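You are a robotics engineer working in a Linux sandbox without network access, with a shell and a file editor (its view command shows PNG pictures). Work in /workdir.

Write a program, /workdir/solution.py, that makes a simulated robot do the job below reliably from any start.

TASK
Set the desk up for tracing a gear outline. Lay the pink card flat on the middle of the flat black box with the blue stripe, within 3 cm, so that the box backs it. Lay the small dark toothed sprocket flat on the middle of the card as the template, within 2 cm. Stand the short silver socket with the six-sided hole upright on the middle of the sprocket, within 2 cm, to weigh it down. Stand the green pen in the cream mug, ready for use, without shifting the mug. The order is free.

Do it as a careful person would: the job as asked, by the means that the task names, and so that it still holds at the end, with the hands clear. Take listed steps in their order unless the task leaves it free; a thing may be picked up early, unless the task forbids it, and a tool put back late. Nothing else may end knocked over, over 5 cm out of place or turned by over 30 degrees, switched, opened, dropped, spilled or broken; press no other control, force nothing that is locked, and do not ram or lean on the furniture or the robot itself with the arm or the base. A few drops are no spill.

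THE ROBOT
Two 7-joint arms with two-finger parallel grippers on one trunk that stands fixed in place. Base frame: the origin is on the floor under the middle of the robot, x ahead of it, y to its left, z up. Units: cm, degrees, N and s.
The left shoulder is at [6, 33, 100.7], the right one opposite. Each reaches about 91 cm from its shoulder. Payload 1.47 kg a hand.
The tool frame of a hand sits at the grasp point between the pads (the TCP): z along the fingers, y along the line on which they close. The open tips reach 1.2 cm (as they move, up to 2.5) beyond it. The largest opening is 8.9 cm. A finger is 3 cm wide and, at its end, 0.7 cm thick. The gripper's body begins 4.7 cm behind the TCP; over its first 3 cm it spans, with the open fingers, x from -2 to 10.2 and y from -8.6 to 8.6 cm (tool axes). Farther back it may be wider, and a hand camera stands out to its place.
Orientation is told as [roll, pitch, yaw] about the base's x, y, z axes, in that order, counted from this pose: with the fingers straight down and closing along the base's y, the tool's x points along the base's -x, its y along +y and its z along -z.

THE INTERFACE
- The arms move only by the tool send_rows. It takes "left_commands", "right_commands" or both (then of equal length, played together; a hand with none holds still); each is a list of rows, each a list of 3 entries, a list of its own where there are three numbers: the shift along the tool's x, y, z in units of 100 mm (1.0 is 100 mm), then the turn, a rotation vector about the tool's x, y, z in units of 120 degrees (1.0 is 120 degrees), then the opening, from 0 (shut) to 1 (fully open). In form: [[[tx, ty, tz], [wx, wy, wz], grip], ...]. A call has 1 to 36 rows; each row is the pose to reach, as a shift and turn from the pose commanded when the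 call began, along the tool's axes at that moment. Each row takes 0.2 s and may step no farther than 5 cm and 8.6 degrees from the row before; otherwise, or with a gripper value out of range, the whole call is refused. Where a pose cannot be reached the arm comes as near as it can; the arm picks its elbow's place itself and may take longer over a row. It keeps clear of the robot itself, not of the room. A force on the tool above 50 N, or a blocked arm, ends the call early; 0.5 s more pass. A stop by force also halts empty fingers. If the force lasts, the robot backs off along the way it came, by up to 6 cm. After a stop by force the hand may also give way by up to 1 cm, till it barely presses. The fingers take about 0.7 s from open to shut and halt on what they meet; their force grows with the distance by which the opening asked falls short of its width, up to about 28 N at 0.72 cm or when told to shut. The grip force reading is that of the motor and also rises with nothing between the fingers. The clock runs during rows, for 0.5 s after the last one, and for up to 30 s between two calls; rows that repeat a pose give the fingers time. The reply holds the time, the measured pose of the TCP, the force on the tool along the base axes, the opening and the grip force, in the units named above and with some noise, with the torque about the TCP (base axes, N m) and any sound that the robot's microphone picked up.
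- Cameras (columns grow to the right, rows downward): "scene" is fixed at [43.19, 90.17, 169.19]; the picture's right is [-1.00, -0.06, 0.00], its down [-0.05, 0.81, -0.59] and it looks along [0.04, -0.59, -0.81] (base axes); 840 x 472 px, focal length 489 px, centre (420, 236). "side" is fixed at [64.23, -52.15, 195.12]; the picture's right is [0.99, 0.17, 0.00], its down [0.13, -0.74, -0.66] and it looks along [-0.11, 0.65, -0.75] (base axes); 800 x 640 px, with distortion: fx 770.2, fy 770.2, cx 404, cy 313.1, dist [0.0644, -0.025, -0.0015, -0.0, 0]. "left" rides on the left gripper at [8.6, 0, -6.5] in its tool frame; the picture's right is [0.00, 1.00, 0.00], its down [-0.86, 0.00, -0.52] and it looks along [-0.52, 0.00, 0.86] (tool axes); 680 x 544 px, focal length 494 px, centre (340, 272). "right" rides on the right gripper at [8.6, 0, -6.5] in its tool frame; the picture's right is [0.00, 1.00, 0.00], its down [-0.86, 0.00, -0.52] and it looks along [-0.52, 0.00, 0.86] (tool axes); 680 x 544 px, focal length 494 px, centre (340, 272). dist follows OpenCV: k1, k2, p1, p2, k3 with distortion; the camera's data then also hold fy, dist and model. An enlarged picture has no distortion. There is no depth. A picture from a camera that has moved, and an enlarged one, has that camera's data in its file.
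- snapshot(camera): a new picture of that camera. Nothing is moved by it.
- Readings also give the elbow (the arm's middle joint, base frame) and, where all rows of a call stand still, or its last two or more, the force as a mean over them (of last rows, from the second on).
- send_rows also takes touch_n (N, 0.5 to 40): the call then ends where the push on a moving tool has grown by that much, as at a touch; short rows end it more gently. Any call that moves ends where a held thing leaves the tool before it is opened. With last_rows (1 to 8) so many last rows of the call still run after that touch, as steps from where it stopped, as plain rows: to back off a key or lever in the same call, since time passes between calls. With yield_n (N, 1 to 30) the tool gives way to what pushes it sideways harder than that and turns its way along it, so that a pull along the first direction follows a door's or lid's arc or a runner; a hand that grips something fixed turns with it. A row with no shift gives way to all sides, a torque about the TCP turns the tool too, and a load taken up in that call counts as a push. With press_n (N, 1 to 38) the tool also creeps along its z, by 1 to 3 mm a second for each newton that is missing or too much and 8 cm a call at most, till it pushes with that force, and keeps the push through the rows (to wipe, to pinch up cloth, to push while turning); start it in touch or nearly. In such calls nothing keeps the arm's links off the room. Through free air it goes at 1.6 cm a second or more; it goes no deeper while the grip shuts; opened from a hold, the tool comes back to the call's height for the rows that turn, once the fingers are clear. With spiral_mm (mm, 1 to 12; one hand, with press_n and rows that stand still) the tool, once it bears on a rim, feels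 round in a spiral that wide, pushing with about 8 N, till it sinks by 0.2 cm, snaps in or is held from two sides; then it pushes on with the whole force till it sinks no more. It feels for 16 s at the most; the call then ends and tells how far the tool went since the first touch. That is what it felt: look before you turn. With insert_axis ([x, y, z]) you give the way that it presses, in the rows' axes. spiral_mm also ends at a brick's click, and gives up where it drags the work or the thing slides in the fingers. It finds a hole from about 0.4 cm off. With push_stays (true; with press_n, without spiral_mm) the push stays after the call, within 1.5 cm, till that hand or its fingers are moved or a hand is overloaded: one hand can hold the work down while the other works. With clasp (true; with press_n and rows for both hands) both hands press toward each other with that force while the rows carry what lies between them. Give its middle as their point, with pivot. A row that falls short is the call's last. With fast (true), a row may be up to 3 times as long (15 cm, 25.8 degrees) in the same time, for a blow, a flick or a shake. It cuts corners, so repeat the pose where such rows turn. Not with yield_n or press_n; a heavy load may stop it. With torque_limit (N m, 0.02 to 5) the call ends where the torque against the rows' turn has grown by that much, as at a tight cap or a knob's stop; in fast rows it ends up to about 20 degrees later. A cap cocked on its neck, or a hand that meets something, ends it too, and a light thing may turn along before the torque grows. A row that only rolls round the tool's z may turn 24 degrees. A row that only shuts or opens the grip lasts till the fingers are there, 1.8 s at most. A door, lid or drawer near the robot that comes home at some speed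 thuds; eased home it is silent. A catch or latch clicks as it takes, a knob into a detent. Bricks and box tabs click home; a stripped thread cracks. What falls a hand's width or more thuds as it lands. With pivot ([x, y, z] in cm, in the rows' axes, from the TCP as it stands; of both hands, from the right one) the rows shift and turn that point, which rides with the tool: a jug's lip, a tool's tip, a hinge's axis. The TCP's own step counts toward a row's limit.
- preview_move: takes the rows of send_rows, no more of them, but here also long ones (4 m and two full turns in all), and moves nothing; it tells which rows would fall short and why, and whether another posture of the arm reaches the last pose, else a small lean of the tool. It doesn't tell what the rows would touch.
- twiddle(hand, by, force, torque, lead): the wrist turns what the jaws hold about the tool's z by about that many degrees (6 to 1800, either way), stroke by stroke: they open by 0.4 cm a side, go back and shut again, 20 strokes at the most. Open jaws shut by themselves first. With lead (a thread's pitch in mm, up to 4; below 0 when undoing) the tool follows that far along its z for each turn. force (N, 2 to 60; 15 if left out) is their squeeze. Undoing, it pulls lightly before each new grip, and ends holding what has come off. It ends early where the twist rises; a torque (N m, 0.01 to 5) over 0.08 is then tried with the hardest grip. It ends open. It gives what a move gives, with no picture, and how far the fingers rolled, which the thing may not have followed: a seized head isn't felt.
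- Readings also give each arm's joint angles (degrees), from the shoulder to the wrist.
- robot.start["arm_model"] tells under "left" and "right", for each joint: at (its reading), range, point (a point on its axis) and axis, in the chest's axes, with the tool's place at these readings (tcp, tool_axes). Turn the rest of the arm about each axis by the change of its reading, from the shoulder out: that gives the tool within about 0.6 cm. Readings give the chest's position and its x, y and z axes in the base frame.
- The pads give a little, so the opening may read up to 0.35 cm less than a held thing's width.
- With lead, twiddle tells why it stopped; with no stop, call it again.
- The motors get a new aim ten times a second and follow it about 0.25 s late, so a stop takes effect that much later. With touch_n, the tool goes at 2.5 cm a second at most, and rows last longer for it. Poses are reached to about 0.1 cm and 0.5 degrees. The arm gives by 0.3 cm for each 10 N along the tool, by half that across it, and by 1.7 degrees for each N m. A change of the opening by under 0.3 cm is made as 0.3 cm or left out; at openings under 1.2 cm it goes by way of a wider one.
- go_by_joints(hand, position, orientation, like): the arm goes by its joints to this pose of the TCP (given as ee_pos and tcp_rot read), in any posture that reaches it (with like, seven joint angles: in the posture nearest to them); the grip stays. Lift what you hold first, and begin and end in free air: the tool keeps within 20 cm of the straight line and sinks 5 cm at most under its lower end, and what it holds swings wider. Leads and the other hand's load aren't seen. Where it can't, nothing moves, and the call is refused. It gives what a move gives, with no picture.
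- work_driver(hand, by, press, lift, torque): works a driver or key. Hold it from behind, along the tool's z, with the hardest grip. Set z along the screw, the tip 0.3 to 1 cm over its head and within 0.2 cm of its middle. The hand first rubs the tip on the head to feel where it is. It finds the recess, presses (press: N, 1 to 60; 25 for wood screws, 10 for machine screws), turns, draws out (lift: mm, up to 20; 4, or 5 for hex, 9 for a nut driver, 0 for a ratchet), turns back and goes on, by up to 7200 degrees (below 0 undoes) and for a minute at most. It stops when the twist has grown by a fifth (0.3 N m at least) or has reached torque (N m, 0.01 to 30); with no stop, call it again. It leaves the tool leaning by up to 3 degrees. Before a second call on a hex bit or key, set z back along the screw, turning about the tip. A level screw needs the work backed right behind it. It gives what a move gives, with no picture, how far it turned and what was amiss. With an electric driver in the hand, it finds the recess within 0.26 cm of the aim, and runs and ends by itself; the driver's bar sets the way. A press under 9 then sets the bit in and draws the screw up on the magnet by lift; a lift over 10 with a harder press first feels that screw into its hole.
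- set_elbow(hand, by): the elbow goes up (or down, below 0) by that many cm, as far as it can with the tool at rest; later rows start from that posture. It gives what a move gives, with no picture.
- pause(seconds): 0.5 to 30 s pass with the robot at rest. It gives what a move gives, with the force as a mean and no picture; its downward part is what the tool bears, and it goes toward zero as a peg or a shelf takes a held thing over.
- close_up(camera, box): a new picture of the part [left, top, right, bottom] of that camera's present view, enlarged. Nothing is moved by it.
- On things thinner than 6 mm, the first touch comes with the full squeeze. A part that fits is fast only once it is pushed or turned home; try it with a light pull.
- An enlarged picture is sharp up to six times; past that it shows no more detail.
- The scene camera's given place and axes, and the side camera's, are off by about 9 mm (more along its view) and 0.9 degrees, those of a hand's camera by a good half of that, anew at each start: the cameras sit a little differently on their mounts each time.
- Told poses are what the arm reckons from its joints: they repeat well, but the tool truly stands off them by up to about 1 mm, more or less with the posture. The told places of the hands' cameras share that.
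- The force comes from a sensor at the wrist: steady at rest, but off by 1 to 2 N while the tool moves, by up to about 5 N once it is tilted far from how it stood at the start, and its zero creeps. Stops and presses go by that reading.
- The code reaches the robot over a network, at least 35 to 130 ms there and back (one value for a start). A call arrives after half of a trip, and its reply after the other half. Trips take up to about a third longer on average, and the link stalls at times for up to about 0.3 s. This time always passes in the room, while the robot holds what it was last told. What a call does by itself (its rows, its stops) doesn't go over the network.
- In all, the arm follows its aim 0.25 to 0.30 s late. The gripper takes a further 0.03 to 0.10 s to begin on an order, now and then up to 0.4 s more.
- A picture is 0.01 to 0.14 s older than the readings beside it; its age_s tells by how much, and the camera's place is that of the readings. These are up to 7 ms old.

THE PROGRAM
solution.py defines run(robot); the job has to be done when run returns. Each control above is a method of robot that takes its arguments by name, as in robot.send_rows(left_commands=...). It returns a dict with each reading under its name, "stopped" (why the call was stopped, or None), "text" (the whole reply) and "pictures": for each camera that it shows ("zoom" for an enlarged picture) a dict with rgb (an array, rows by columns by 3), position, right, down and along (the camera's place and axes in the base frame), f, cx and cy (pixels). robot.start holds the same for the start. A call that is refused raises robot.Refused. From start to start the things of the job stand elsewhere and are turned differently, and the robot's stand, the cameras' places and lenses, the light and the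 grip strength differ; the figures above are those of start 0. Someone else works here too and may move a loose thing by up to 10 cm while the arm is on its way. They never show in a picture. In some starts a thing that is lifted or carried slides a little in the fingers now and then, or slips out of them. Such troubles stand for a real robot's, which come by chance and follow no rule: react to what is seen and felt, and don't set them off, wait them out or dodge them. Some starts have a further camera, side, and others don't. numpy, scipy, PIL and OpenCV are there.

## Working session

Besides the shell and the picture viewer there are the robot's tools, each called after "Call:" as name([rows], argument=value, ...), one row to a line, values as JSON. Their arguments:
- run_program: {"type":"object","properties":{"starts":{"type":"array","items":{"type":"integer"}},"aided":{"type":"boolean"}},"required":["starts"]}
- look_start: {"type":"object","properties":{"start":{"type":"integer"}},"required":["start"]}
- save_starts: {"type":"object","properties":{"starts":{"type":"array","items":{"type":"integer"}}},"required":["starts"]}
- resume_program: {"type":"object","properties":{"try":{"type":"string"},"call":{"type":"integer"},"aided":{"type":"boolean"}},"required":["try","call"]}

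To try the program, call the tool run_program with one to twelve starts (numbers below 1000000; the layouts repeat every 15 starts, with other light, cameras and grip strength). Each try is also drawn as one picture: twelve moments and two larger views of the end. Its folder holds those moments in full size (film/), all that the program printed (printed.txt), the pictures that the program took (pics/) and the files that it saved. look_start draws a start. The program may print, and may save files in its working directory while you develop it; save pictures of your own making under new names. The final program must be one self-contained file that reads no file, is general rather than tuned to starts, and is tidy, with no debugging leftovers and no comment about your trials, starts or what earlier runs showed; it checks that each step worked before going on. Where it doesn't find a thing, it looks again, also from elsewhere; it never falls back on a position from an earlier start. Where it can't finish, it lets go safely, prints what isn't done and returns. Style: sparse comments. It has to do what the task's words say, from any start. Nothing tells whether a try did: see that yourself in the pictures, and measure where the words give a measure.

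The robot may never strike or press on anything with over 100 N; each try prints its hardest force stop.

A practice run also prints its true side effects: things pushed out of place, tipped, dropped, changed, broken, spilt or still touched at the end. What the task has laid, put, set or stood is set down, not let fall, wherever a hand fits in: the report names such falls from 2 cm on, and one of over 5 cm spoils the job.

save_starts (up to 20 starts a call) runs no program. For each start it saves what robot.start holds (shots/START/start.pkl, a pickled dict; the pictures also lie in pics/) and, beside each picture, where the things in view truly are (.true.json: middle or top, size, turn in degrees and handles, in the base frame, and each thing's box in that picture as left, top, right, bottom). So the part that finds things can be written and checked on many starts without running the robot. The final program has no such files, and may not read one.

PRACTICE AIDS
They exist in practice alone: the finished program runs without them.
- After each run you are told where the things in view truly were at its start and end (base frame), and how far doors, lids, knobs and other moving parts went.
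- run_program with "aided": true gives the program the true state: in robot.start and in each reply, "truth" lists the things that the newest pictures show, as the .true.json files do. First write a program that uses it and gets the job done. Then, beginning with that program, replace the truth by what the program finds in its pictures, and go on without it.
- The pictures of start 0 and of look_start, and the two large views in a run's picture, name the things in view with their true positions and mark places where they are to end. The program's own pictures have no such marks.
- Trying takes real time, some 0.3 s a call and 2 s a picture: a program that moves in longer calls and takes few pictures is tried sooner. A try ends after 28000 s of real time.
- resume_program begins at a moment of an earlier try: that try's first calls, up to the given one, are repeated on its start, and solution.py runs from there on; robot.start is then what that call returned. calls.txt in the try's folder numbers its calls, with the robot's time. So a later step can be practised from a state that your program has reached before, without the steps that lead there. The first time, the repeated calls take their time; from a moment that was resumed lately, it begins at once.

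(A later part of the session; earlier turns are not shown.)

```bash
cd /workdir && cat src/30_camera.py src/40_find.py
```

```text
# ---------------------------------------------------------------- cameras

BEHIND = -1e4


def ramp(values, zero, one):
    return np.clip((values - zero) / (one - zero), 0, 1).astype(np.float32)


def tones(rgb):
    """Log brightness, warmth (red over blue) and greenness of each pixel."""
    red, green, blue = cv2.split(np.log(cv2.GaussianBlur(rgb.astype(np.float32), (0, 0), 0.8) + 3))
    return cv2.merge([green, red - blue, green - (red + blue) / 2])


class Picture:
    """A hand camera's picture, as maps of colours told apart from the desk's brown."""

    def __init__(self, data, camera, pose, opening, desk_tone=None, load=None):
        self.camera = camera
        self.rgb = np.ascontiguousarray(data["rgb"], np.uint8)
        self.told_eye = np.array(data["position"], float)
        self.told_axes = Rotation.from_matrix(np.array([data["right"], data["down"], data["along"]]).T).as_matrix()
        self.lens = np.array([[data["f"], 0, data["cx"] - 0.5], [0, data["f"], data["cy"] - 0.5], [0, 0, 1]])
        self.pose, self.opening, self.load = pose, opening, load
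        self.set_mount(np.zeros(6))
        self.mask_hand(0.7)

        raw = tones(self.rgb)
        some = raw[::4, ::4].reshape(-1, 3)
        brown = some[(some[:, 1] > 0.42) & (np.abs(some[:, 2] - 0.1) < 0.1)]
        self.desk_tone = np.median(brown, 0) if len(brown) > 1500 or desk_tone is None else desk_tone
        light, warm, green = cv2.split(raw - self.desk_tone)
        cool, blue, pink = ramp(warm, -0.12, -0.26), ramp(warm, -0.9, -1.2), ramp(green, -0.14, -0.26)
        pink *= ramp(light, -0.8, -0.5) * (1 - blue)
        leafy = ramp(green, 0.09, 0.2)
        dark = np.maximum(cool * ramp(light, -0.1, -0.35), ramp(light, -1.0, -1.3)) * (1 - pink)
        self.maps = {
            "light": light, "shade": -light, "cool": cool, "pink": pink, "blue": blue, "green": leafy,
            "dark": dark * (1 - blue) * (1 - leafy),
            "black or blue": np.maximum(dark, blue),
            "grey": ramp(warm, -0.15, -0.3) * (1 - blue) * (1 - pink) * (1 - leafy),
            "cream": ramp(warm, -0.05, -0.13) * ramp(warm, -0.55, -0.4) * ramp(light, -0.2, 0.1) * (1 - pink),
            "desk": ramp(np.abs(warm), 0.2, 0.12) * ramp(np.abs(green), 0.09, 0.05) * ramp(light, -1.3, -1.0),
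        }

    def mask_hand(self, margin):
        tcp, tool = self.pose
        reach, pad = tip_reach(self.opening), self.opening / 2
        shapes = [np.array(list(itertools.product(
            (-1.5 - margin, 1.5 + margin), (side * (pad - margin), side * (pad + thickness + margin)), (-3.5, end + margin))))
            for side in (1, -1) for thickness, end in ((0.7, reach), (1.4, reach - 1.0))]
        if self.load is not None:
            corners = np.vstack([np.eye(3), -np.eye(3)])
            shapes.append((self.load[:, None, :3] + corners * (self.load[:, None, 3:] + 0.5)).reshape(-1, 3))
        self.unblocked = np.ones(self.rgb.shape[:2], np.uint8)
        for shape in shapes:
            pixels = self.pixels(tcp + shape @ tool.T)
            pixels = np.clip(pixels[pixels[:, 0] != BEHIND], -5000, 5000)
            if len(pixels) > 2:
                cv2.fillConvexPoly(self.unblocked, cv2.convexHull(pixels.astype(np.int32)), 0)

    def set_mount(self, mount):
        self.eye = self.told_eye + self.told_axes @ mount[:3]
        self.axes = self.told_axes @ turn(mount[3:], 1.0)

    def pixels(self, points):
        seen = (points - self.eye) @ self.axes
        depth = seen[..., 2:]
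        return np.where(depth > 1, seen[..., :2] / np.maximum(depth, 1) * self.lens.diagonal()[:2] + self.lens[:2, 2], BEHIND)

    def rays(self, pixels):
        flat = (pixels - self.lens[:2, 2]) / self.lens.diagonal()[:2]
        rays = np.concatenate([flat, np.ones_like(flat[..., :1])], -1) @ self.axes.T
        return rays / norm(rays)[..., None]

    def on_level(self, pixels, z):
        rays = self.rays(np.asarray(pixels, float))
        return self.eye + rays * (z - self.eye[2]) / np.minimum(rays[..., 2:], -0.02)

    def sample(self, image, points, nearest=False):
        """Values of an image of this picture's size where the points appear; zero outside it."""
        at = self.pixels(points).astype(np.float32).reshape(-1, 2)
        padded = np.pad(at, ((0, -len(at) % 256), (0, 0))).reshape(-1, 256, 2)
        values = cv2.remap(image, padded, None, cv2.INTER_NEAREST if nearest else cv2.INTER_LINEAR)
        return values.reshape(-1, *image.shape[2:])[:len(at)].reshape(*points.shape[:-1], *image.shape[2:])


def closest_points(eyes, rays):
    """For pairs of rays (2, n, 3): the midpoints where they pass each other and their miss in radians."""
    base, normal = eyes[1] - eyes[0], np.cross(*rays)
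    reach = [(np.cross(base, ray) * normal).sum(1) / ((normal ** 2).sum(1) + 1e-9) for ray in rays[::-1]]
    middle = (eyes[0] + rays[0] * reach[0][:, None] + eyes[1] + rays[1] * reach[1][:, None]) / 2
    return middle, (base * normal).sum(1) / (norm(normal) + 1e-9) / np.maximum(np.hypot(*reach), 10.0)


class Calibration:
    """How each hand camera truly sits on its mount, and the desk's height, from features seen twice."""

    def __init__(self, pictures):
        self.pictures = pictures
        features = [self._features(picture) for picture in pictures]
        matches = []
        for i, j in itertools.combinations(range(len(pictures)), 2):
            (at, codes, bare), (other_at, other_codes, other_bare) = features[i], features[j]
            if min(len(at), len(other_at)) > 2 and norm(pictures[i].eye - pictures[j].eye) > 6:
                matches += [((i, j), (at[best.queryIdx], other_at[best.trainIdx]),
                             bare[best.queryIdx] and other_bare[best.trainIdx])
                            for best, second in cv2.BFMatcher().knnMatch(codes, other_codes, k=2)
                            if best.distance < 0.75 * second.distance]
        if len(matches) < 40:
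            raise Setback("too little was seen twice to find the desk")
        owners, pixels, self.bare = (np.array(part) for part in zip(*matches))
        self.owners, self.pixels = owners.T, pixels.transpose(1, 0, 2)
        self.values = np.zeros(12)
        for gate, noise in ((0.04, 0.006), (0.012, 0.002), (0.005, 0.0012)):
            self._adjust(gate, noise)
        heights = np.sort(self._meet(self.values)[0][self._on_desk(), 2])
        crowd = np.searchsorted(heights, heights + 0.8) - np.searchsorted(heights, heights - 0.8)
        if crowd.max(initial=0) < 8:
            raise Setback("the desk's top was not found")
        self.level = float(np.median(heights[np.abs(heights - heights[crowd.argmax()]) < 1.2]))

    @staticmethod
    def _features(picture):
        """Keypoints, their descriptors and whether each lies on the bare desk."""
        grey = cv2.GaussianBlur(cv2.cvtColor(picture.rgb, cv2.COLOR_RGB2GRAY), (0, 0), 0.8)
        bare = (cv2.blur(picture.maps["desk"], (15, 15)) > 0.85).astype(np.uint8)
        light = cv2.GaussianBlur(picture.maps["light"], (0, 0), 1.5)
        stains = np.clip(128 + 700 * (light - cv2.GaussianBlur(light, (0, 0), 14)), 0, 255).astype(np.uint8)
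        at, codes, flags = [], [], []
        for image, flag in ((cv2.createCLAHE(2.0, (4, 4)).apply(grey), False), (stains, True)):
            keys, found = cv2.SIFT_create(900, contrastThreshold=0.015).detectAndCompute(
                image, picture.unblocked * (bare == flag))
            if keys:
                at += [key.pt for key in keys]
                codes += list(found)
                flags += [flag] * len(keys)
        return np.array(at) - 0.25, np.array(codes), flags

    def mount(self, side):
        return self.values[:6] if side == "left" else self.values[6:]

    def _meet(self, values):
        eyes, rays = np.empty((2, *self.owners.shape, 3))
        for i, picture in enumerate(self.pictures):
            picture.set_mount(values[:6] if picture.camera == "left" else values[6:])
            mine = self.owners == i
            eyes[mine], rays[mine] = picture.eye, picture.rays(self.pixels[mine])
        return closest_points(eyes, rays)

    def _on_desk(self):
        points, miss = self._meet(self.values)
        return self.bare & (np.abs(miss) < 0.005) & (points[:, 2] > 50)

    def _adjust(self, gate, noise, flat=None, level=0.0):
        kept = np.abs(self._meet(self.values)[1]) < gate
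        spread = np.tile([0.4, 0.4, 0.6, 0.5, 0.5, 0.5], 2)

        def misfits(values):
            points, miss = self._meet(values)
            off = [] if flat is None else (points[flat, 2] - level) / 0.3
            return np.concatenate([np.arcsinh(2 * np.concatenate([miss[kept] / noise, off])) / 2, 2 * values / spread])

        self.values = optimize.least_squares(misfits, self.values).x
        self._meet(self.values)

    def pin_level(self, level):
        """Refine the mounts with the desk's height as it was felt."""
        flat = self._on_desk() & (np.abs(self._meet(self.values)[0][:, 2] - self.level) < 1.5)
        self._adjust(0.005, 0.0012, flat, level)
        self.level = level


# ---------------------------------------------------------------- finding things

@dataclass
class Cue:
    """Pairs of points on a thing, between which one of the named maps should fall by its step."""
    steps: dict
    inner: np.ndarray
    outer: np.ndarray
    weight: float = 1.0
    may_be_covered: bool = False


def across(points, normals, widths):
    return tuple(np.concatenate([points + sign * width * normals for width in widths]) for sign in (-1, 1))


def circle(radius, z, count=24):
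    normals = along(np.arange(count) * 360.0 / count)
    return normals * radius + Z * z, normals


def rectangle(length, width, z, counts):
    points, normals = [], []
    for sign in (1, -1):
        for normal, run, out, span, count in ((Y, X, width, length, counts[0]), (X, Y, length, width, counts[1])):
            points += [sign * normal * out / 2 + run * t * span + Z * z for t in np.linspace(-0.44, 0.44, count)]
            normals += [sign * normal] * count
    return np.array(points), np.array(normals)


def cues(name, eye=None, coarse=False):
    """What a thing looks like. With the eye in its own frame, its outline follows the sides in view."""
    length, width, height = SIZES[name]

    def outline(points, normals):
        if eye is None:
            return points, normals
        return np.where((((eye - points) * normals).sum(1) > 0)[:, None], points * [1, 1, 0], points), normals

    if name == "card":
        return [Cue({"pink": 1}, *across(*rectangle(length, width, height, (6, 6)), [1.0] if coarse else [0.15, 0.6]))]
    if name == "box":
        slant = np.array([1.0, 0.457, 0.0]) / np.hypot(1, 0.457)
        spine = np.array([[-2.1 - 0.457 * y, y, height] for y in (-6.0, -5.3, -4.6, 0.0, 4.6, 5.3, 6.0)])
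        stripe = across(np.vstack([spine + 1.68 * slant, spine - 1.68 * slant]), np.repeat([slant, -slant], 7, 0),
                        [1.0] if coarse else [0.2, 0.6])
        sides = across(*outline(*rectangle(length, width, height, (8, 8))), [2.5] if coarse else [0.2, 0.8])
        return [Cue({"dark": 1, "black or blue": 1}, *sides, weight=2.0), Cue({"blue": 1}, *stripe, may_be_covered=True)]
    if name == "pen":
        def flanks(xs):
            spine = np.array([[x, 0, 0.5] for x in xs])
            return (np.vstack([spine, spine] if coarse else [spine + Y * 0.25, spine - Y * 0.25]),
                    np.vstack([spine + Y * 1.1, spine - Y * 1.1]))
        ends = np.array([[end + way * gap, 0, 0.85]
                         for gap in (-0.2, -0.7, 0.2, 0.7) for end, way in ((1.9, 1), (-6.1, -1))])
        return [Cue({"green": 1}, *flanks([-5.4, -4.2, -3, -2, -0.4, 1.2]), weight=2.0),
                Cue({"green": 1}, ends[:4], ends[4:]), Cue({"dark": 1}, *flanks([2.6, 3.6, 4.6]))]
    if name == "sprocket":
        steel, teeth = {"grey": 1, "shade": 0.4}, np.arange(13) * 360.0 / 13
        disc = Cue(steel, circle(2.5, height, 13)[0], circle(4.2, height / 2, 13)[0])
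        notches = [np.vstack([along(angles) * radius for radius in radii]) + Z * height / 2 for angles, radii in
                   ((teeth, (3.1, 3.4)), (teeth + 180 / 13, (3.2, 3.45)))]
        return [disc] if coarse else [disc, Cue(steel, *notches, weight=2.0)]
    if name == "socket":
        # Its top mirrors whatever is above it.
        flats = along(np.arange(6) * 60.0 + 30)
        spots = np.vstack([flats * 1.39 + np.cross(Z, flats) * t + Z * height for t in (-0.4, 0, 0.4)])
        top = Cue({"grey": 1, "cool": 1, "light": 0.5},
                  *(circle(radius, height, 16)[0] for radius in ((1.7, 2.7) if coarse else (1.85, 2.35))))
        hole = Cue({"light": 0.15, "shade": 0.3, "blue": 0.5}, *across(spots, -np.tile(flats, (3, 1)), [0.17]))
        return [top] if coarse else [top, hole]
    rim, normals = circle(3.73, height)
    gap = 0.7 if coarse else 0.5
    return [Cue({"light": 0.25}, np.vstack([rim, rim]), np.vstack([rim + gap * normals, rim - gap * normals])),
            Cue({"cream": 1}, rim, circle(7.5, height)[0], weight=0.5)]


# Key colour, its distance from the middle at most, grid, yaw period, yaw step, least score.
SEARCH = {
    "box": ("blue", 8.0, 1.5, 360.0, 10.0, 0.72),
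    "card": ("pink", 4.0, 1.0, 180.0, 12.0, 0.76),
    "pen": ("green", 1.0, 0.4, 360.0, 6.0, 0.76),
    "sprocket": ("grey", 1.5, 0.6, 360.0 / 13, None, 0.75),
    "socket": ("cool", 1.5, 0.4, 60.0, None, 0.76),
    "mug": ("cream", 4.5, 0.35, 0.0, None, 0.66),
}


def rate(picture, marks, feet, yaws):
    """For each pose: how well the cues hold where they can be seen, and the share that can be seen."""
    east, north = along(yaws)[:, None], along(yaws + 90)[:, None]
    total, seen, weights = 0.0, 0.0, sum(cue.weight for cue in marks)
    for cue in marks:
        local = np.vstack([cue.inner, cue.outer])
        points = feet[:, None] + local[:, :1] * east + local[:, 1:2] * north + local[:, 2:] * Z
        layers = [picture.unblocked.astype(np.float32)] + [picture.maps[key] / step for key, step in cue.steps.items()]
        inner, outer = np.split(picture.sample(cv2.merge(layers), points), 2, 1)
        visible = np.minimum(inner[..., 0], outer[..., 0]) > 0.99
        falls = np.clip((inner - outer)[..., 1:], -0.5, 1)
        if cue.may_be_covered:
            falls[picture.sample(picture.maps["pink"], points[:, :len(cue.inner)]) > 0.5] = 0.8
        total = total + cue.weight / weights * (falls * visible[..., None]).mean(1).max(-1)
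        seen = seen + cue.weight / weights * visible.mean(1)
    return total / np.maximum(seen, 0.05), seen


def merit(score, seen):
    return score * seen + 0.35 * (1 - seen)


def refine(picture, thing, span):
    """The best-fitting pose near the given one, and the share of the thing that is in view."""
    period, stride = SEARCH[thing.name][3:5]
    swing = stride or period / 2
    steps = np.linspace(-1, 1, 7)
    while span > 0.08:
        moves = np.array(list(itertools.product(steps, steps, steps if period else [0.0])))
        feet, yaws = thing.foot + moves * [span, span, 0], thing.yaw + moves[:, 2] * swing
        score, seen = rate(picture, cues(thing.name, thing.local(picture.eye)), feet, yaws)
        worth = merit(score, seen)
        near_best = worth > worth.max() - 0.004
        middle = moves[near_best].mean(0)
        best = np.flatnonzero(near_best)[norm(moves[near_best] - middle).argmin()]
        thing = Thing(thing.name, feet[best], float(yaws[best]), float(score[best]))
        span, swing = span * 0.45, swing * 0.5
    return thing, float(seen[best])


def support(room, name, points):
    """Height of what the named thing would rest on with its middle at each point."""
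    heights = np.full(points.shape[:-1], room.level)
    below = STACK[:STACK.index(name)] if name in STACK else ("box",) * (name == "pen")
    for other in below:
        if other in room.things:
            thing = room.things[other]
            heights = np.where(thing.covers(points), np.maximum(heights, thing.top[2]), heights)
    return heights


def detect(picture, room, name, least_seen=0.7, expected=None):
    """The named thing as this picture shows it, or None. A fit where it is expected may be weaker."""
    colour, reach, grid, period, stride, least = SEARCH[name]
    xs, ys = np.arange(room.front - 0.5, room.back, grid), np.arange(*room.ends, grid)
    feet = np.stack([*np.meshgrid(xs, ys), np.zeros((len(ys), len(xs)))], -1)
    feet[..., 2] = support(room, name, feet)
    keyed = picture.sample(picture.maps[colour] * picture.unblocked, feet + Z * SIZES[name][2]) > 0.5
    feet = feet[ndimage.maximum_filter(keyed, 2 * int(reach / grid) + 1)]
    if name != "mug" and "mug" in room.things:
        feet = feet[~room.things["mug"].covers(feet)]
    if not len(feet):
        return None
    yaws = np.arange(0, period, stride) if stride else np.zeros(1)
    marks = cues(name, coarse=True)
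    worth = np.array([merit(*rate(picture, marks, feet, np.full(len(feet), yaw))) for yaw in yaws])
    fits = []
    for _ in range(4):
        turned, spot = np.unravel_index(worth.argmax(), worth.shape)
        if worth[turned, spot] < 0.3:
            break
        fits.append(refine(picture, Thing(name, feet[spot], yaws[turned]), max(0.6, 1.6 * grid)))
        close = norm(feet - feet[spot]) < 3.0
        worth[np.ix_(np.abs(wrap(yaws - yaws[turned], period or 360)) < 40, close)] = -1

    def credit(thing):
        # Teeth that reach over the card's edge hardly show against the box.
        backed_by_card = name == "sprocket" and "card" in room.things and room.things["card"].covers(thing.foot, -1.0)
        if not expected:
            return 0.1 * backed_by_card
        # Seen in part, the box looks alike end for end.
        alike = 0.06 * (np.cos(np.radians(thing.yaw - expected.yaw)) - 1) * (name == "box")
        return 0.12 * (apart(thing.foot, expected.foot) < 1.5) + 0.1 * backed_by_card + alike

    fits = [(merit(thing.score, seen), thing) for thing, seen in fits
            if thing.score + credit(thing) > least and seen >= least_seen]
    if not fits:
        return None
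    score, thing = max(fits, key=lambda fit: fit[0] + credit(fit[1]))
    if name == "mug":
        thing.yaw = handle_bearing(picture, thing)
    return replace(thing, score=float(score))


def handle_bearing(picture, mug):
    angles = np.arange(0, 360, 5.0)
    spine = mug.foot + np.stack([along(angles) * r + Z * z for r, z in ((5, 8.3), (5.8, 8.3), (6.6, 7.8))], 1)
    aside = along(angles + 90)[:, None] * 1.8
    light, left, right = (picture.sample(picture.maps["light"], spine + side * aside) for side in (0, 1, -1))
    ridge = np.clip(light - left, -0.3, 0.3) + np.clip(light - right, -0.3, 0.3)
    return float(angles[(ridge + picture.sample(picture.maps["cream"], spine)).mean(1).argmax()])


def green_within_rim(picture, mug):
    """The area of the mug's mouth, in square cm, that shows green."""
    spots = np.stack(np.meshgrid(*[np.arange(-3.9, 4, 0.1)] * 2, 0.0), -1).reshape(-1, 3)
    green = picture.sample(picture.maps["green"] * picture.unblocked, mug.top + spots[norm(spots) < 3.9])
    return float((green > 0.5).sum() * 0.01)


def bare_share(picture, thing):
    """How much of the place where the thing should lie shows the desk instead."""
    rim = thing.outline(-0.9) - thing.foot
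    points = thing.top + np.vstack([rim * share for share in (1.0, 0.8, 0.6)])
    bare, visible = (picture.sample(image, points, True) for image in (desk_mask(picture), picture.unblocked))
    return bare.sum() / max(visible.sum(), 8)


def desk_mask(picture):
    return (cv2.blur(picture.maps["desk"], (3, 3)) > 0.5).astype(np.uint8) * picture.unblocked


def measure_desk(room, pictures):
    """Set the desk's front edge, back and ends from where the pictures show its top."""
    cell = 0.2
    xs, ys = np.arange(15, 120, cell), np.arange(-90, 95, 1.0)
    plane = np.stack([*np.meshgrid(xs, ys), np.full((len(ys), len(xs)), room.level)], -1)
    tops, fronts = [], []
    for picture in pictures:
        top = ndimage.binary_opening(picture.sample(desk_mask(picture), plane, True), np.ones((3, 11)))
        seen = ndimage.minimum_filter(picture.sample(picture.unblocked, plane, True), (3, 21)) > 0
        tops.append(top)
        first = top.argmax(1)
        rows = top.any(1) & seen[np.arange(len(ys)), first] & (xs[first] < picture.eye[0])
        fronts += list(xs[first[rows]] - cell / 2)
    labels, _ = ndimage.label(np.any(tops, 0))
    if not labels.any() or len(fronts) < 15:
        raise Setback("the desk's front edge was not found")
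    top = labels == np.bincount(labels[labels > 0]).argmax()
    rows = np.flatnonzero(top.sum(1) * cell > 8)
    fronts = np.array(fronts)
    room.front = float(np.median(fronts[fronts < np.percentile(fronts, 25) + 1.5]))
    room.back = float(np.percentile(xs[len(xs) - 1 - top[rows, ::-1].argmax(1)], 80))
    room.ends = (float(ys[rows[0]] - 3), float(ys[rows[-1]] + 3))


def map_clutter(room, pictures):
    """Whatever else stands on the desk: the columns of space through which no picture has seen its top."""
    xs, ys = np.arange(room.front + 1, room.back - 1.5), np.arange(*room.ends)
    plane = np.stack([*np.meshgrid(xs, ys), np.full((len(ys), len(xs)), room.level)], -1)
    if room.heights is None:
        room.heights = np.full(plane.shape[:2], 35)
    for thing in room.things.values():
        room.heights[thing.covers(plane, 2.0 if thing.name == "mug" else 1.2)] = 0
    if "mug" in room.things:
        room.heights[norm(plane - room.things["mug"].place(5.8 * X)) < 3.0] = 0
    for picture in pictures:
        mask = cv2.morphologyEx(desk_mask(picture), cv2.MORPH_CLOSE, np.ones((7, 7), np.uint8)) * picture.unblocked
        for height in range(room.heights.max()):
            room.heights[(room.heights > height) & (picture.sample(mask, plane + Z * height, True) > 0)] = height
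    heights = ndimage.grey_opening(room.heights, (2, 2))
    room.clutter = cKDTree(np.vstack([plane[heights > height] + Z * (height + 0.5) for height in range(35)] + [-100 * Z]))
```

```bash
cd /workdir && cat src/50_look.py src/55_slide.py
```

```text
# ---------------------------------------------------------------- looking

# For the left hand, mirrored for the right: the camera's place, the heading and the slant of its view.
FIRST_VIEWS = (((40, 6, 128), 145, 0), ((58, 12, 138), 170, -8), ((56, 42, 138), 195, -8), ((41, 52, 130), 200, 0))


def view_pose(eye, heading, slant):
    tool = aim(heading, slant - CAMERA_SLANT)
    return np.asarray(eye, float) - tool @ CAMERA_MOUNT, tool


class Lookout:
    """Keeps the room's model up to date with the hand cameras."""

    def __init__(self, robot):
        self.robot, self.room = robot, Room()
        readings = dict(robot.start)
        self.arms = left, right = [Arm(robot, side, readings, self.room) for side in ("left", "right")]
        left.other, right.other = right, left
        self.things = self.room.things
        self.last_seen = {}
        self.fallen = set()
        self.calibration = None
        self.desk_tones = {}
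        self.overview = [self.photograph(arm, robot.start) for arm in self.arms if arm.side in robot.start["pictures"]]

    def best(self, approaches, arms=None):
        """The arm and the approach that cost least, or None."""
        found = [(arm, ranked[0]) for arm in arms or self.arms for ranked in [arm.rank(approaches)] if ranked]
        return min(found, key=lambda pair: pair[1].cost + 2 * pair[0].parked, default=None)

    def photograph(self, arm, reply=None):
        data = (reply or self.robot.snapshot(camera=arm.side))["pictures"][arm.side]
        picture = Picture(data, arm.side, arm.pose, arm.opening, self.desk_tones.get(arm.side), arm.load)
        self.desk_tones[arm.side] = picture.desk_tone
        if self.calibration:
            picture.set_mount(self.calibration.mount(arm.side))
            picture.mask_hand(0.25)
        return picture

    def survey(self, shift):
        """Look the desk over with both hands, from places moved by the shift, and feel its height."""
        pictures = list(self.overview)
        for arm in self.arms[::-1]:
            for eye, heading, slant in FIRST_VIEWS:
                pose = view_pose((eye + shift) * [1, arm.sign, 1], heading * arm.sign, slant)
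                for approach in arm.rank([Approach([pose], arm.opening)])[:1]:
                    arm.go(approach)
                    pictures.append(self.photograph(arm))
        calibration = Calibration(pictures)
        self._model(pictures, calibration.level)
        calibration.pin_level(self._feel_desk())
        self._model(pictures, calibration.level)
        self.calibration = calibration

    def _model(self, pictures, level):
        self.room.level, self.room.heights = level, None
        for picture in pictures:
            picture.mask_hand(0.25)
        measure_desk(self.room, pictures)
        self.things.clear()
        for name in ("box", "mug", "card", "pen", "sprocket", "socket"):
            found = [thing for picture in pictures for thing in [detect(picture, self.room, name)] if thing]
            if found:
                self.note(max(found, key=lambda thing: thing.score))
        map_clutter(self.room, pictures)

    def free_spots(self, near, skip=(), room_needed=7.0):
        """Places on the bare desk, those near the given one and with room around them first."""
        room = self.room
        grid = np.meshgrid(np.arange(room.front + 8, room.back - 8, 2.0), np.arange(*room.ends, 2.0), room.level)
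        spots = np.stack(grid, -1).reshape(-1, 3)
        free = room.distance(spots + Z * 0.5, ("desk", *skip))
        cost = norm(spots[:, :2] - near[:2]) - 3 * np.minimum(free, 11.0)
        return [spots[i] for i in np.argsort(cost) if free[i] > room_needed]

    def _feel_desk(self):
        for spot in self.free_spots(np.array([45.0, 15.0]), room_needed=4.5)[:200:10]:
            downs = [(spot + Z * tip_reach(3.6), aim(heading)) for heading in range(0, 360, 30)]
            found = self.best([Approach([raised(down, 7), raised(down, 1.5), down], 3.6, ("", "desk")) for down in downs])
            if found:
                arm, approach = found
                arm.go(approach)
                arm.move(raised(approach.poses[-1], 2.5), opening=3.6)
                touched = arm.feel(raised(approach.poses[-1], -2.5), stride=0.25)
                level = arm.pose[0][2] - tip_reach(3.6)
                arm.move(approach.poses[0])
                if touched:
                    return level
        raise Setback("the desk's top was not felt")

    def note(self, thing):
        self.things[thing.name] = self.last_seen[thing.name] = thing
        return thing

    def sight(self, picture, name, least_seen=0.6):
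        thing = picture and detect(picture, self.room, name, least_seen, self.last_seen.get(name))
        return thing and self.note(thing)

    def watch(self, arm, name, least_seen=0.5):
        """The thing as the hand's camera shows it once it lies still; None, and forgotten, if it is not in view."""
        before = self.things.get(name)
        for _ in range(5):
            seen = self.sight(self.photograph(arm), name, least_seen)
            if not seen and not before or seen and before and apart(seen.foot, before.foot) < 0.5:
                break
            before = seen
            self.robot.pause(seconds=0.6)
        if not seen:
            self.things.pop(name, None)
        return seen

    def view(self, point, distance=30.0):
        """A picture of the point from about that far, taken as nearly from above as an arm manages."""
        busy = [arm for arm in self.arms if arm.held]
        load = busy[0].load if busy else None
        for slants in ((0, -12, 12), (-25, 25, -38, -50)):
            views = []
            for slant, heading in itertools.product(slants, range(0, 360, 30)):
                eye = point - distance * aim(heading, slant)[:, 2]
                views.append(Approach([view_pose(eye, heading, slant)], FULL_OPENING, (), load, abs(slant) / 15))
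            found = self.best(views, busy)
            if found:
                arm, approach = found
                arm.go(approach)
                if not busy:
                    arm.set_opening(FULL_OPENING)
                return self.photograph(arm)
        return None

    def search(self, name):
        """Look for a thing where it was last seen, then all over the desk."""
        room = self.room
        self.things.pop(name, None)
        places = [np.array([x, y, room.level]) for x in (room.front + 14, room.back - 16)
                  for y in np.arange(room.ends[0] + 14, room.ends[1], 24.0)]
        last = self.last_seen[name].foot if name in self.last_seen else np.array([room.front + 25, 15, room.level])
        for place in [last] + sorted(places, key=lambda place: apart(place, last)):
            picture = self.view(place, 36.0)
            if self.sight(picture, name):
                map_clutter(room, [picture])
                return self.things[name]
        raise Setback(f"the {name} was not found")

    def find(self, name):
        return self.things.get(name) or self.search(name)


# ---------------------------------------------------------------- sliding

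HOVER = 10.0
FLAT_OPENING = 3.6
SLIDING_PRESS = 7.0


def tips_on(point, heading, lean, opening):
    """The tool pose whose fingertips come down on the point's level, with the point between their lowest parts."""
    tool, side = aim(heading, lean), 1.0 if lean >= 0 else -1.0
    corner = point - side * along(heading) * np.interp(abs(lean), [0, 12, 45], [1.5, 0.6, 0.0])
    return corner - tool @ [1.5 * side, 0, tip_reach(opening)], tool


def moved_with(pose, before, after):
    """The tool pose that keeps its place on a thing that went from before to after."""
    spin = turn(Z, after.yaw - before.yaw)
    return after.foot + spin @ (pose[0] - before.foot), spin @ pose[1]


def stage(thing, goal, longest):
    """The level step from the thing towards the goal, that long at the most."""
    return (goal - thing.foot) * [1, 1, 0] * min(1.0, longest / max(apart(thing.foot, goal), 0.1))


class Slider(Lookout):
    """Moves low things by pressing on them with both fingertips."""

    def __init__(self, robot):
        super().__init__(robot)
        self.snags = []

    def beneath(self, point):
        return ("desk", *(name for name in STACK if name in self.things and self.things[name].covers(point)))

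    def slide_route(self, thing, goal):
        """Places for the thing's middle on a clear way to the goal, or None."""
        def clear(a, b, margin):
            steps = np.linspace(a, b, 2 + int(apart(a, b)))[:, None] - start + thing.outline() + Z * 0.3
            gaps = self.room.distance(steps, ("desk", thing.name)).min(1)
            return gaps.min() > min(margin, gaps[0 if a is start else -1] - 0.1)

        start = thing.foot
        if clear(start, goal, 1.2):
            return [goal]
        corners = [np.array([x, y, goal[2]]) for x in np.arange(goal[0] + 2, start[0] + 8, 3.0)
                   for y in np.arange(min(goal[1], start[1]) - 18, max(goal[1], start[1]) + 18, 3.0)]
        corners.sort(key=lambda corner: apart(start, corner) + apart(corner, goal))
        return next(([corner, goal] for corner in corners
                     if apart(start, corner) > 3 and clear(start, corner, 1.2) and clear(corner, goal, 2.2)), None)

    def slides(self, thing, goal, inset=0.0):
        """Ways to press on the thing, that far beyond its middle, and draw it one stage towards the goal."""
        touches, approaches = (thing.name, *self.beneath(thing.foot)), []
        course = along(bearing(goal - thing.foot))
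        snagged = sum(max(0.0, course @ tried) ** 2 for place, tried in self.snags if apart(place, thing.foot) < 3)
        spins, leans = ((90, 270), (0,)) if thing.name == "pen" else (range(0, 360, 15), (0, -15, -30))
        for spin, lean in itertools.product(spins, leans):
            steps = np.outer(np.linspace(0, 1, 6), stage(thing, goal, 13.0 if lean else 24.0))
            poses = [tips_on(thing.top + inset * X + step, thing.yaw + spin, lean, FLAT_OPENING) for step in steps]
            askew = 0.0 if thing.name in ROUND else abs(wrap(spin + 90, 180))
            approaches.append(Approach([backed(poses[0], HOVER), *poses, backed(poses[-1], HOVER)], FLAT_OPENING,
                                       touches, cost=askew / 30 + abs(lean) / 4 + 15 * snagged))
        return approaches

    def confirm(self, arm, thing, within):
        seen = self.watch(arm, thing.name)
        if not seen or apart(seen.foot, thing.foot) > within:
            raise Setback(f"the {thing.name} is no longer where it was")
        return seen

    def slide(self, arm, approach, thing):
        name = thing.name
        arm.go(approach)
        arm.set_opening(FLAT_OPENING)
        seen = self.confirm(arm, thing, 1.0)
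        first = moved_with(approach.poses[1], thing, replace(seen, yaw=thing.yaw))
        arm.move(raised(first, 0.8))
        if not arm.feel(raised(first, -0.6), stride=0.2):
            raise Setback(f"the {name} was not felt")
        if name != "pen" and bare_share(self.photograph(arm), seen) > 0.17:
            self.leave(arm, seen)
            raise Setback(f"the {name} is not under the fingers")
        goal = thing.foot + approach.poses[-2][0] - approach.poses[1][0]
        end = arm.commanded[0] + stage(seen, goal, 50.0), first[1]
        rows = [(*arm.commanded, arm.grip)] * 4 + arm.rows([end], 0.8)
        stopped = arm.play(rows + rows[-1:] * 2, press_n=SLIDING_PRESS)
        meant = (arm.pose[0] - first[0]) * [1, 1, 0]
        after = self.leave(arm, replace(seen, foot=seen.foot + meant))
        if after and apart(after.foot, seen.foot) < 0.5 * norm(meant) - 0.5:
            self.snags.append((after.foot, along(bearing(meant))))
        if stopped:
            raise Setback(f"the {name}'s slide was stopped: {stopped}")

    def leave(self, arm, thing):
        """Lift the fingers off a thing that should now lie so; returns how it does lie."""
        self.fallen.discard(thing.name)
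        self.note(thing)
        lifted = raised(arm.commanded, 1.0)
        arm.play(arm.rows([lifted], 0.5))
        arm.move(backed(lifted, HOVER - 1))
        return self.watch(arm, thing.name)
```

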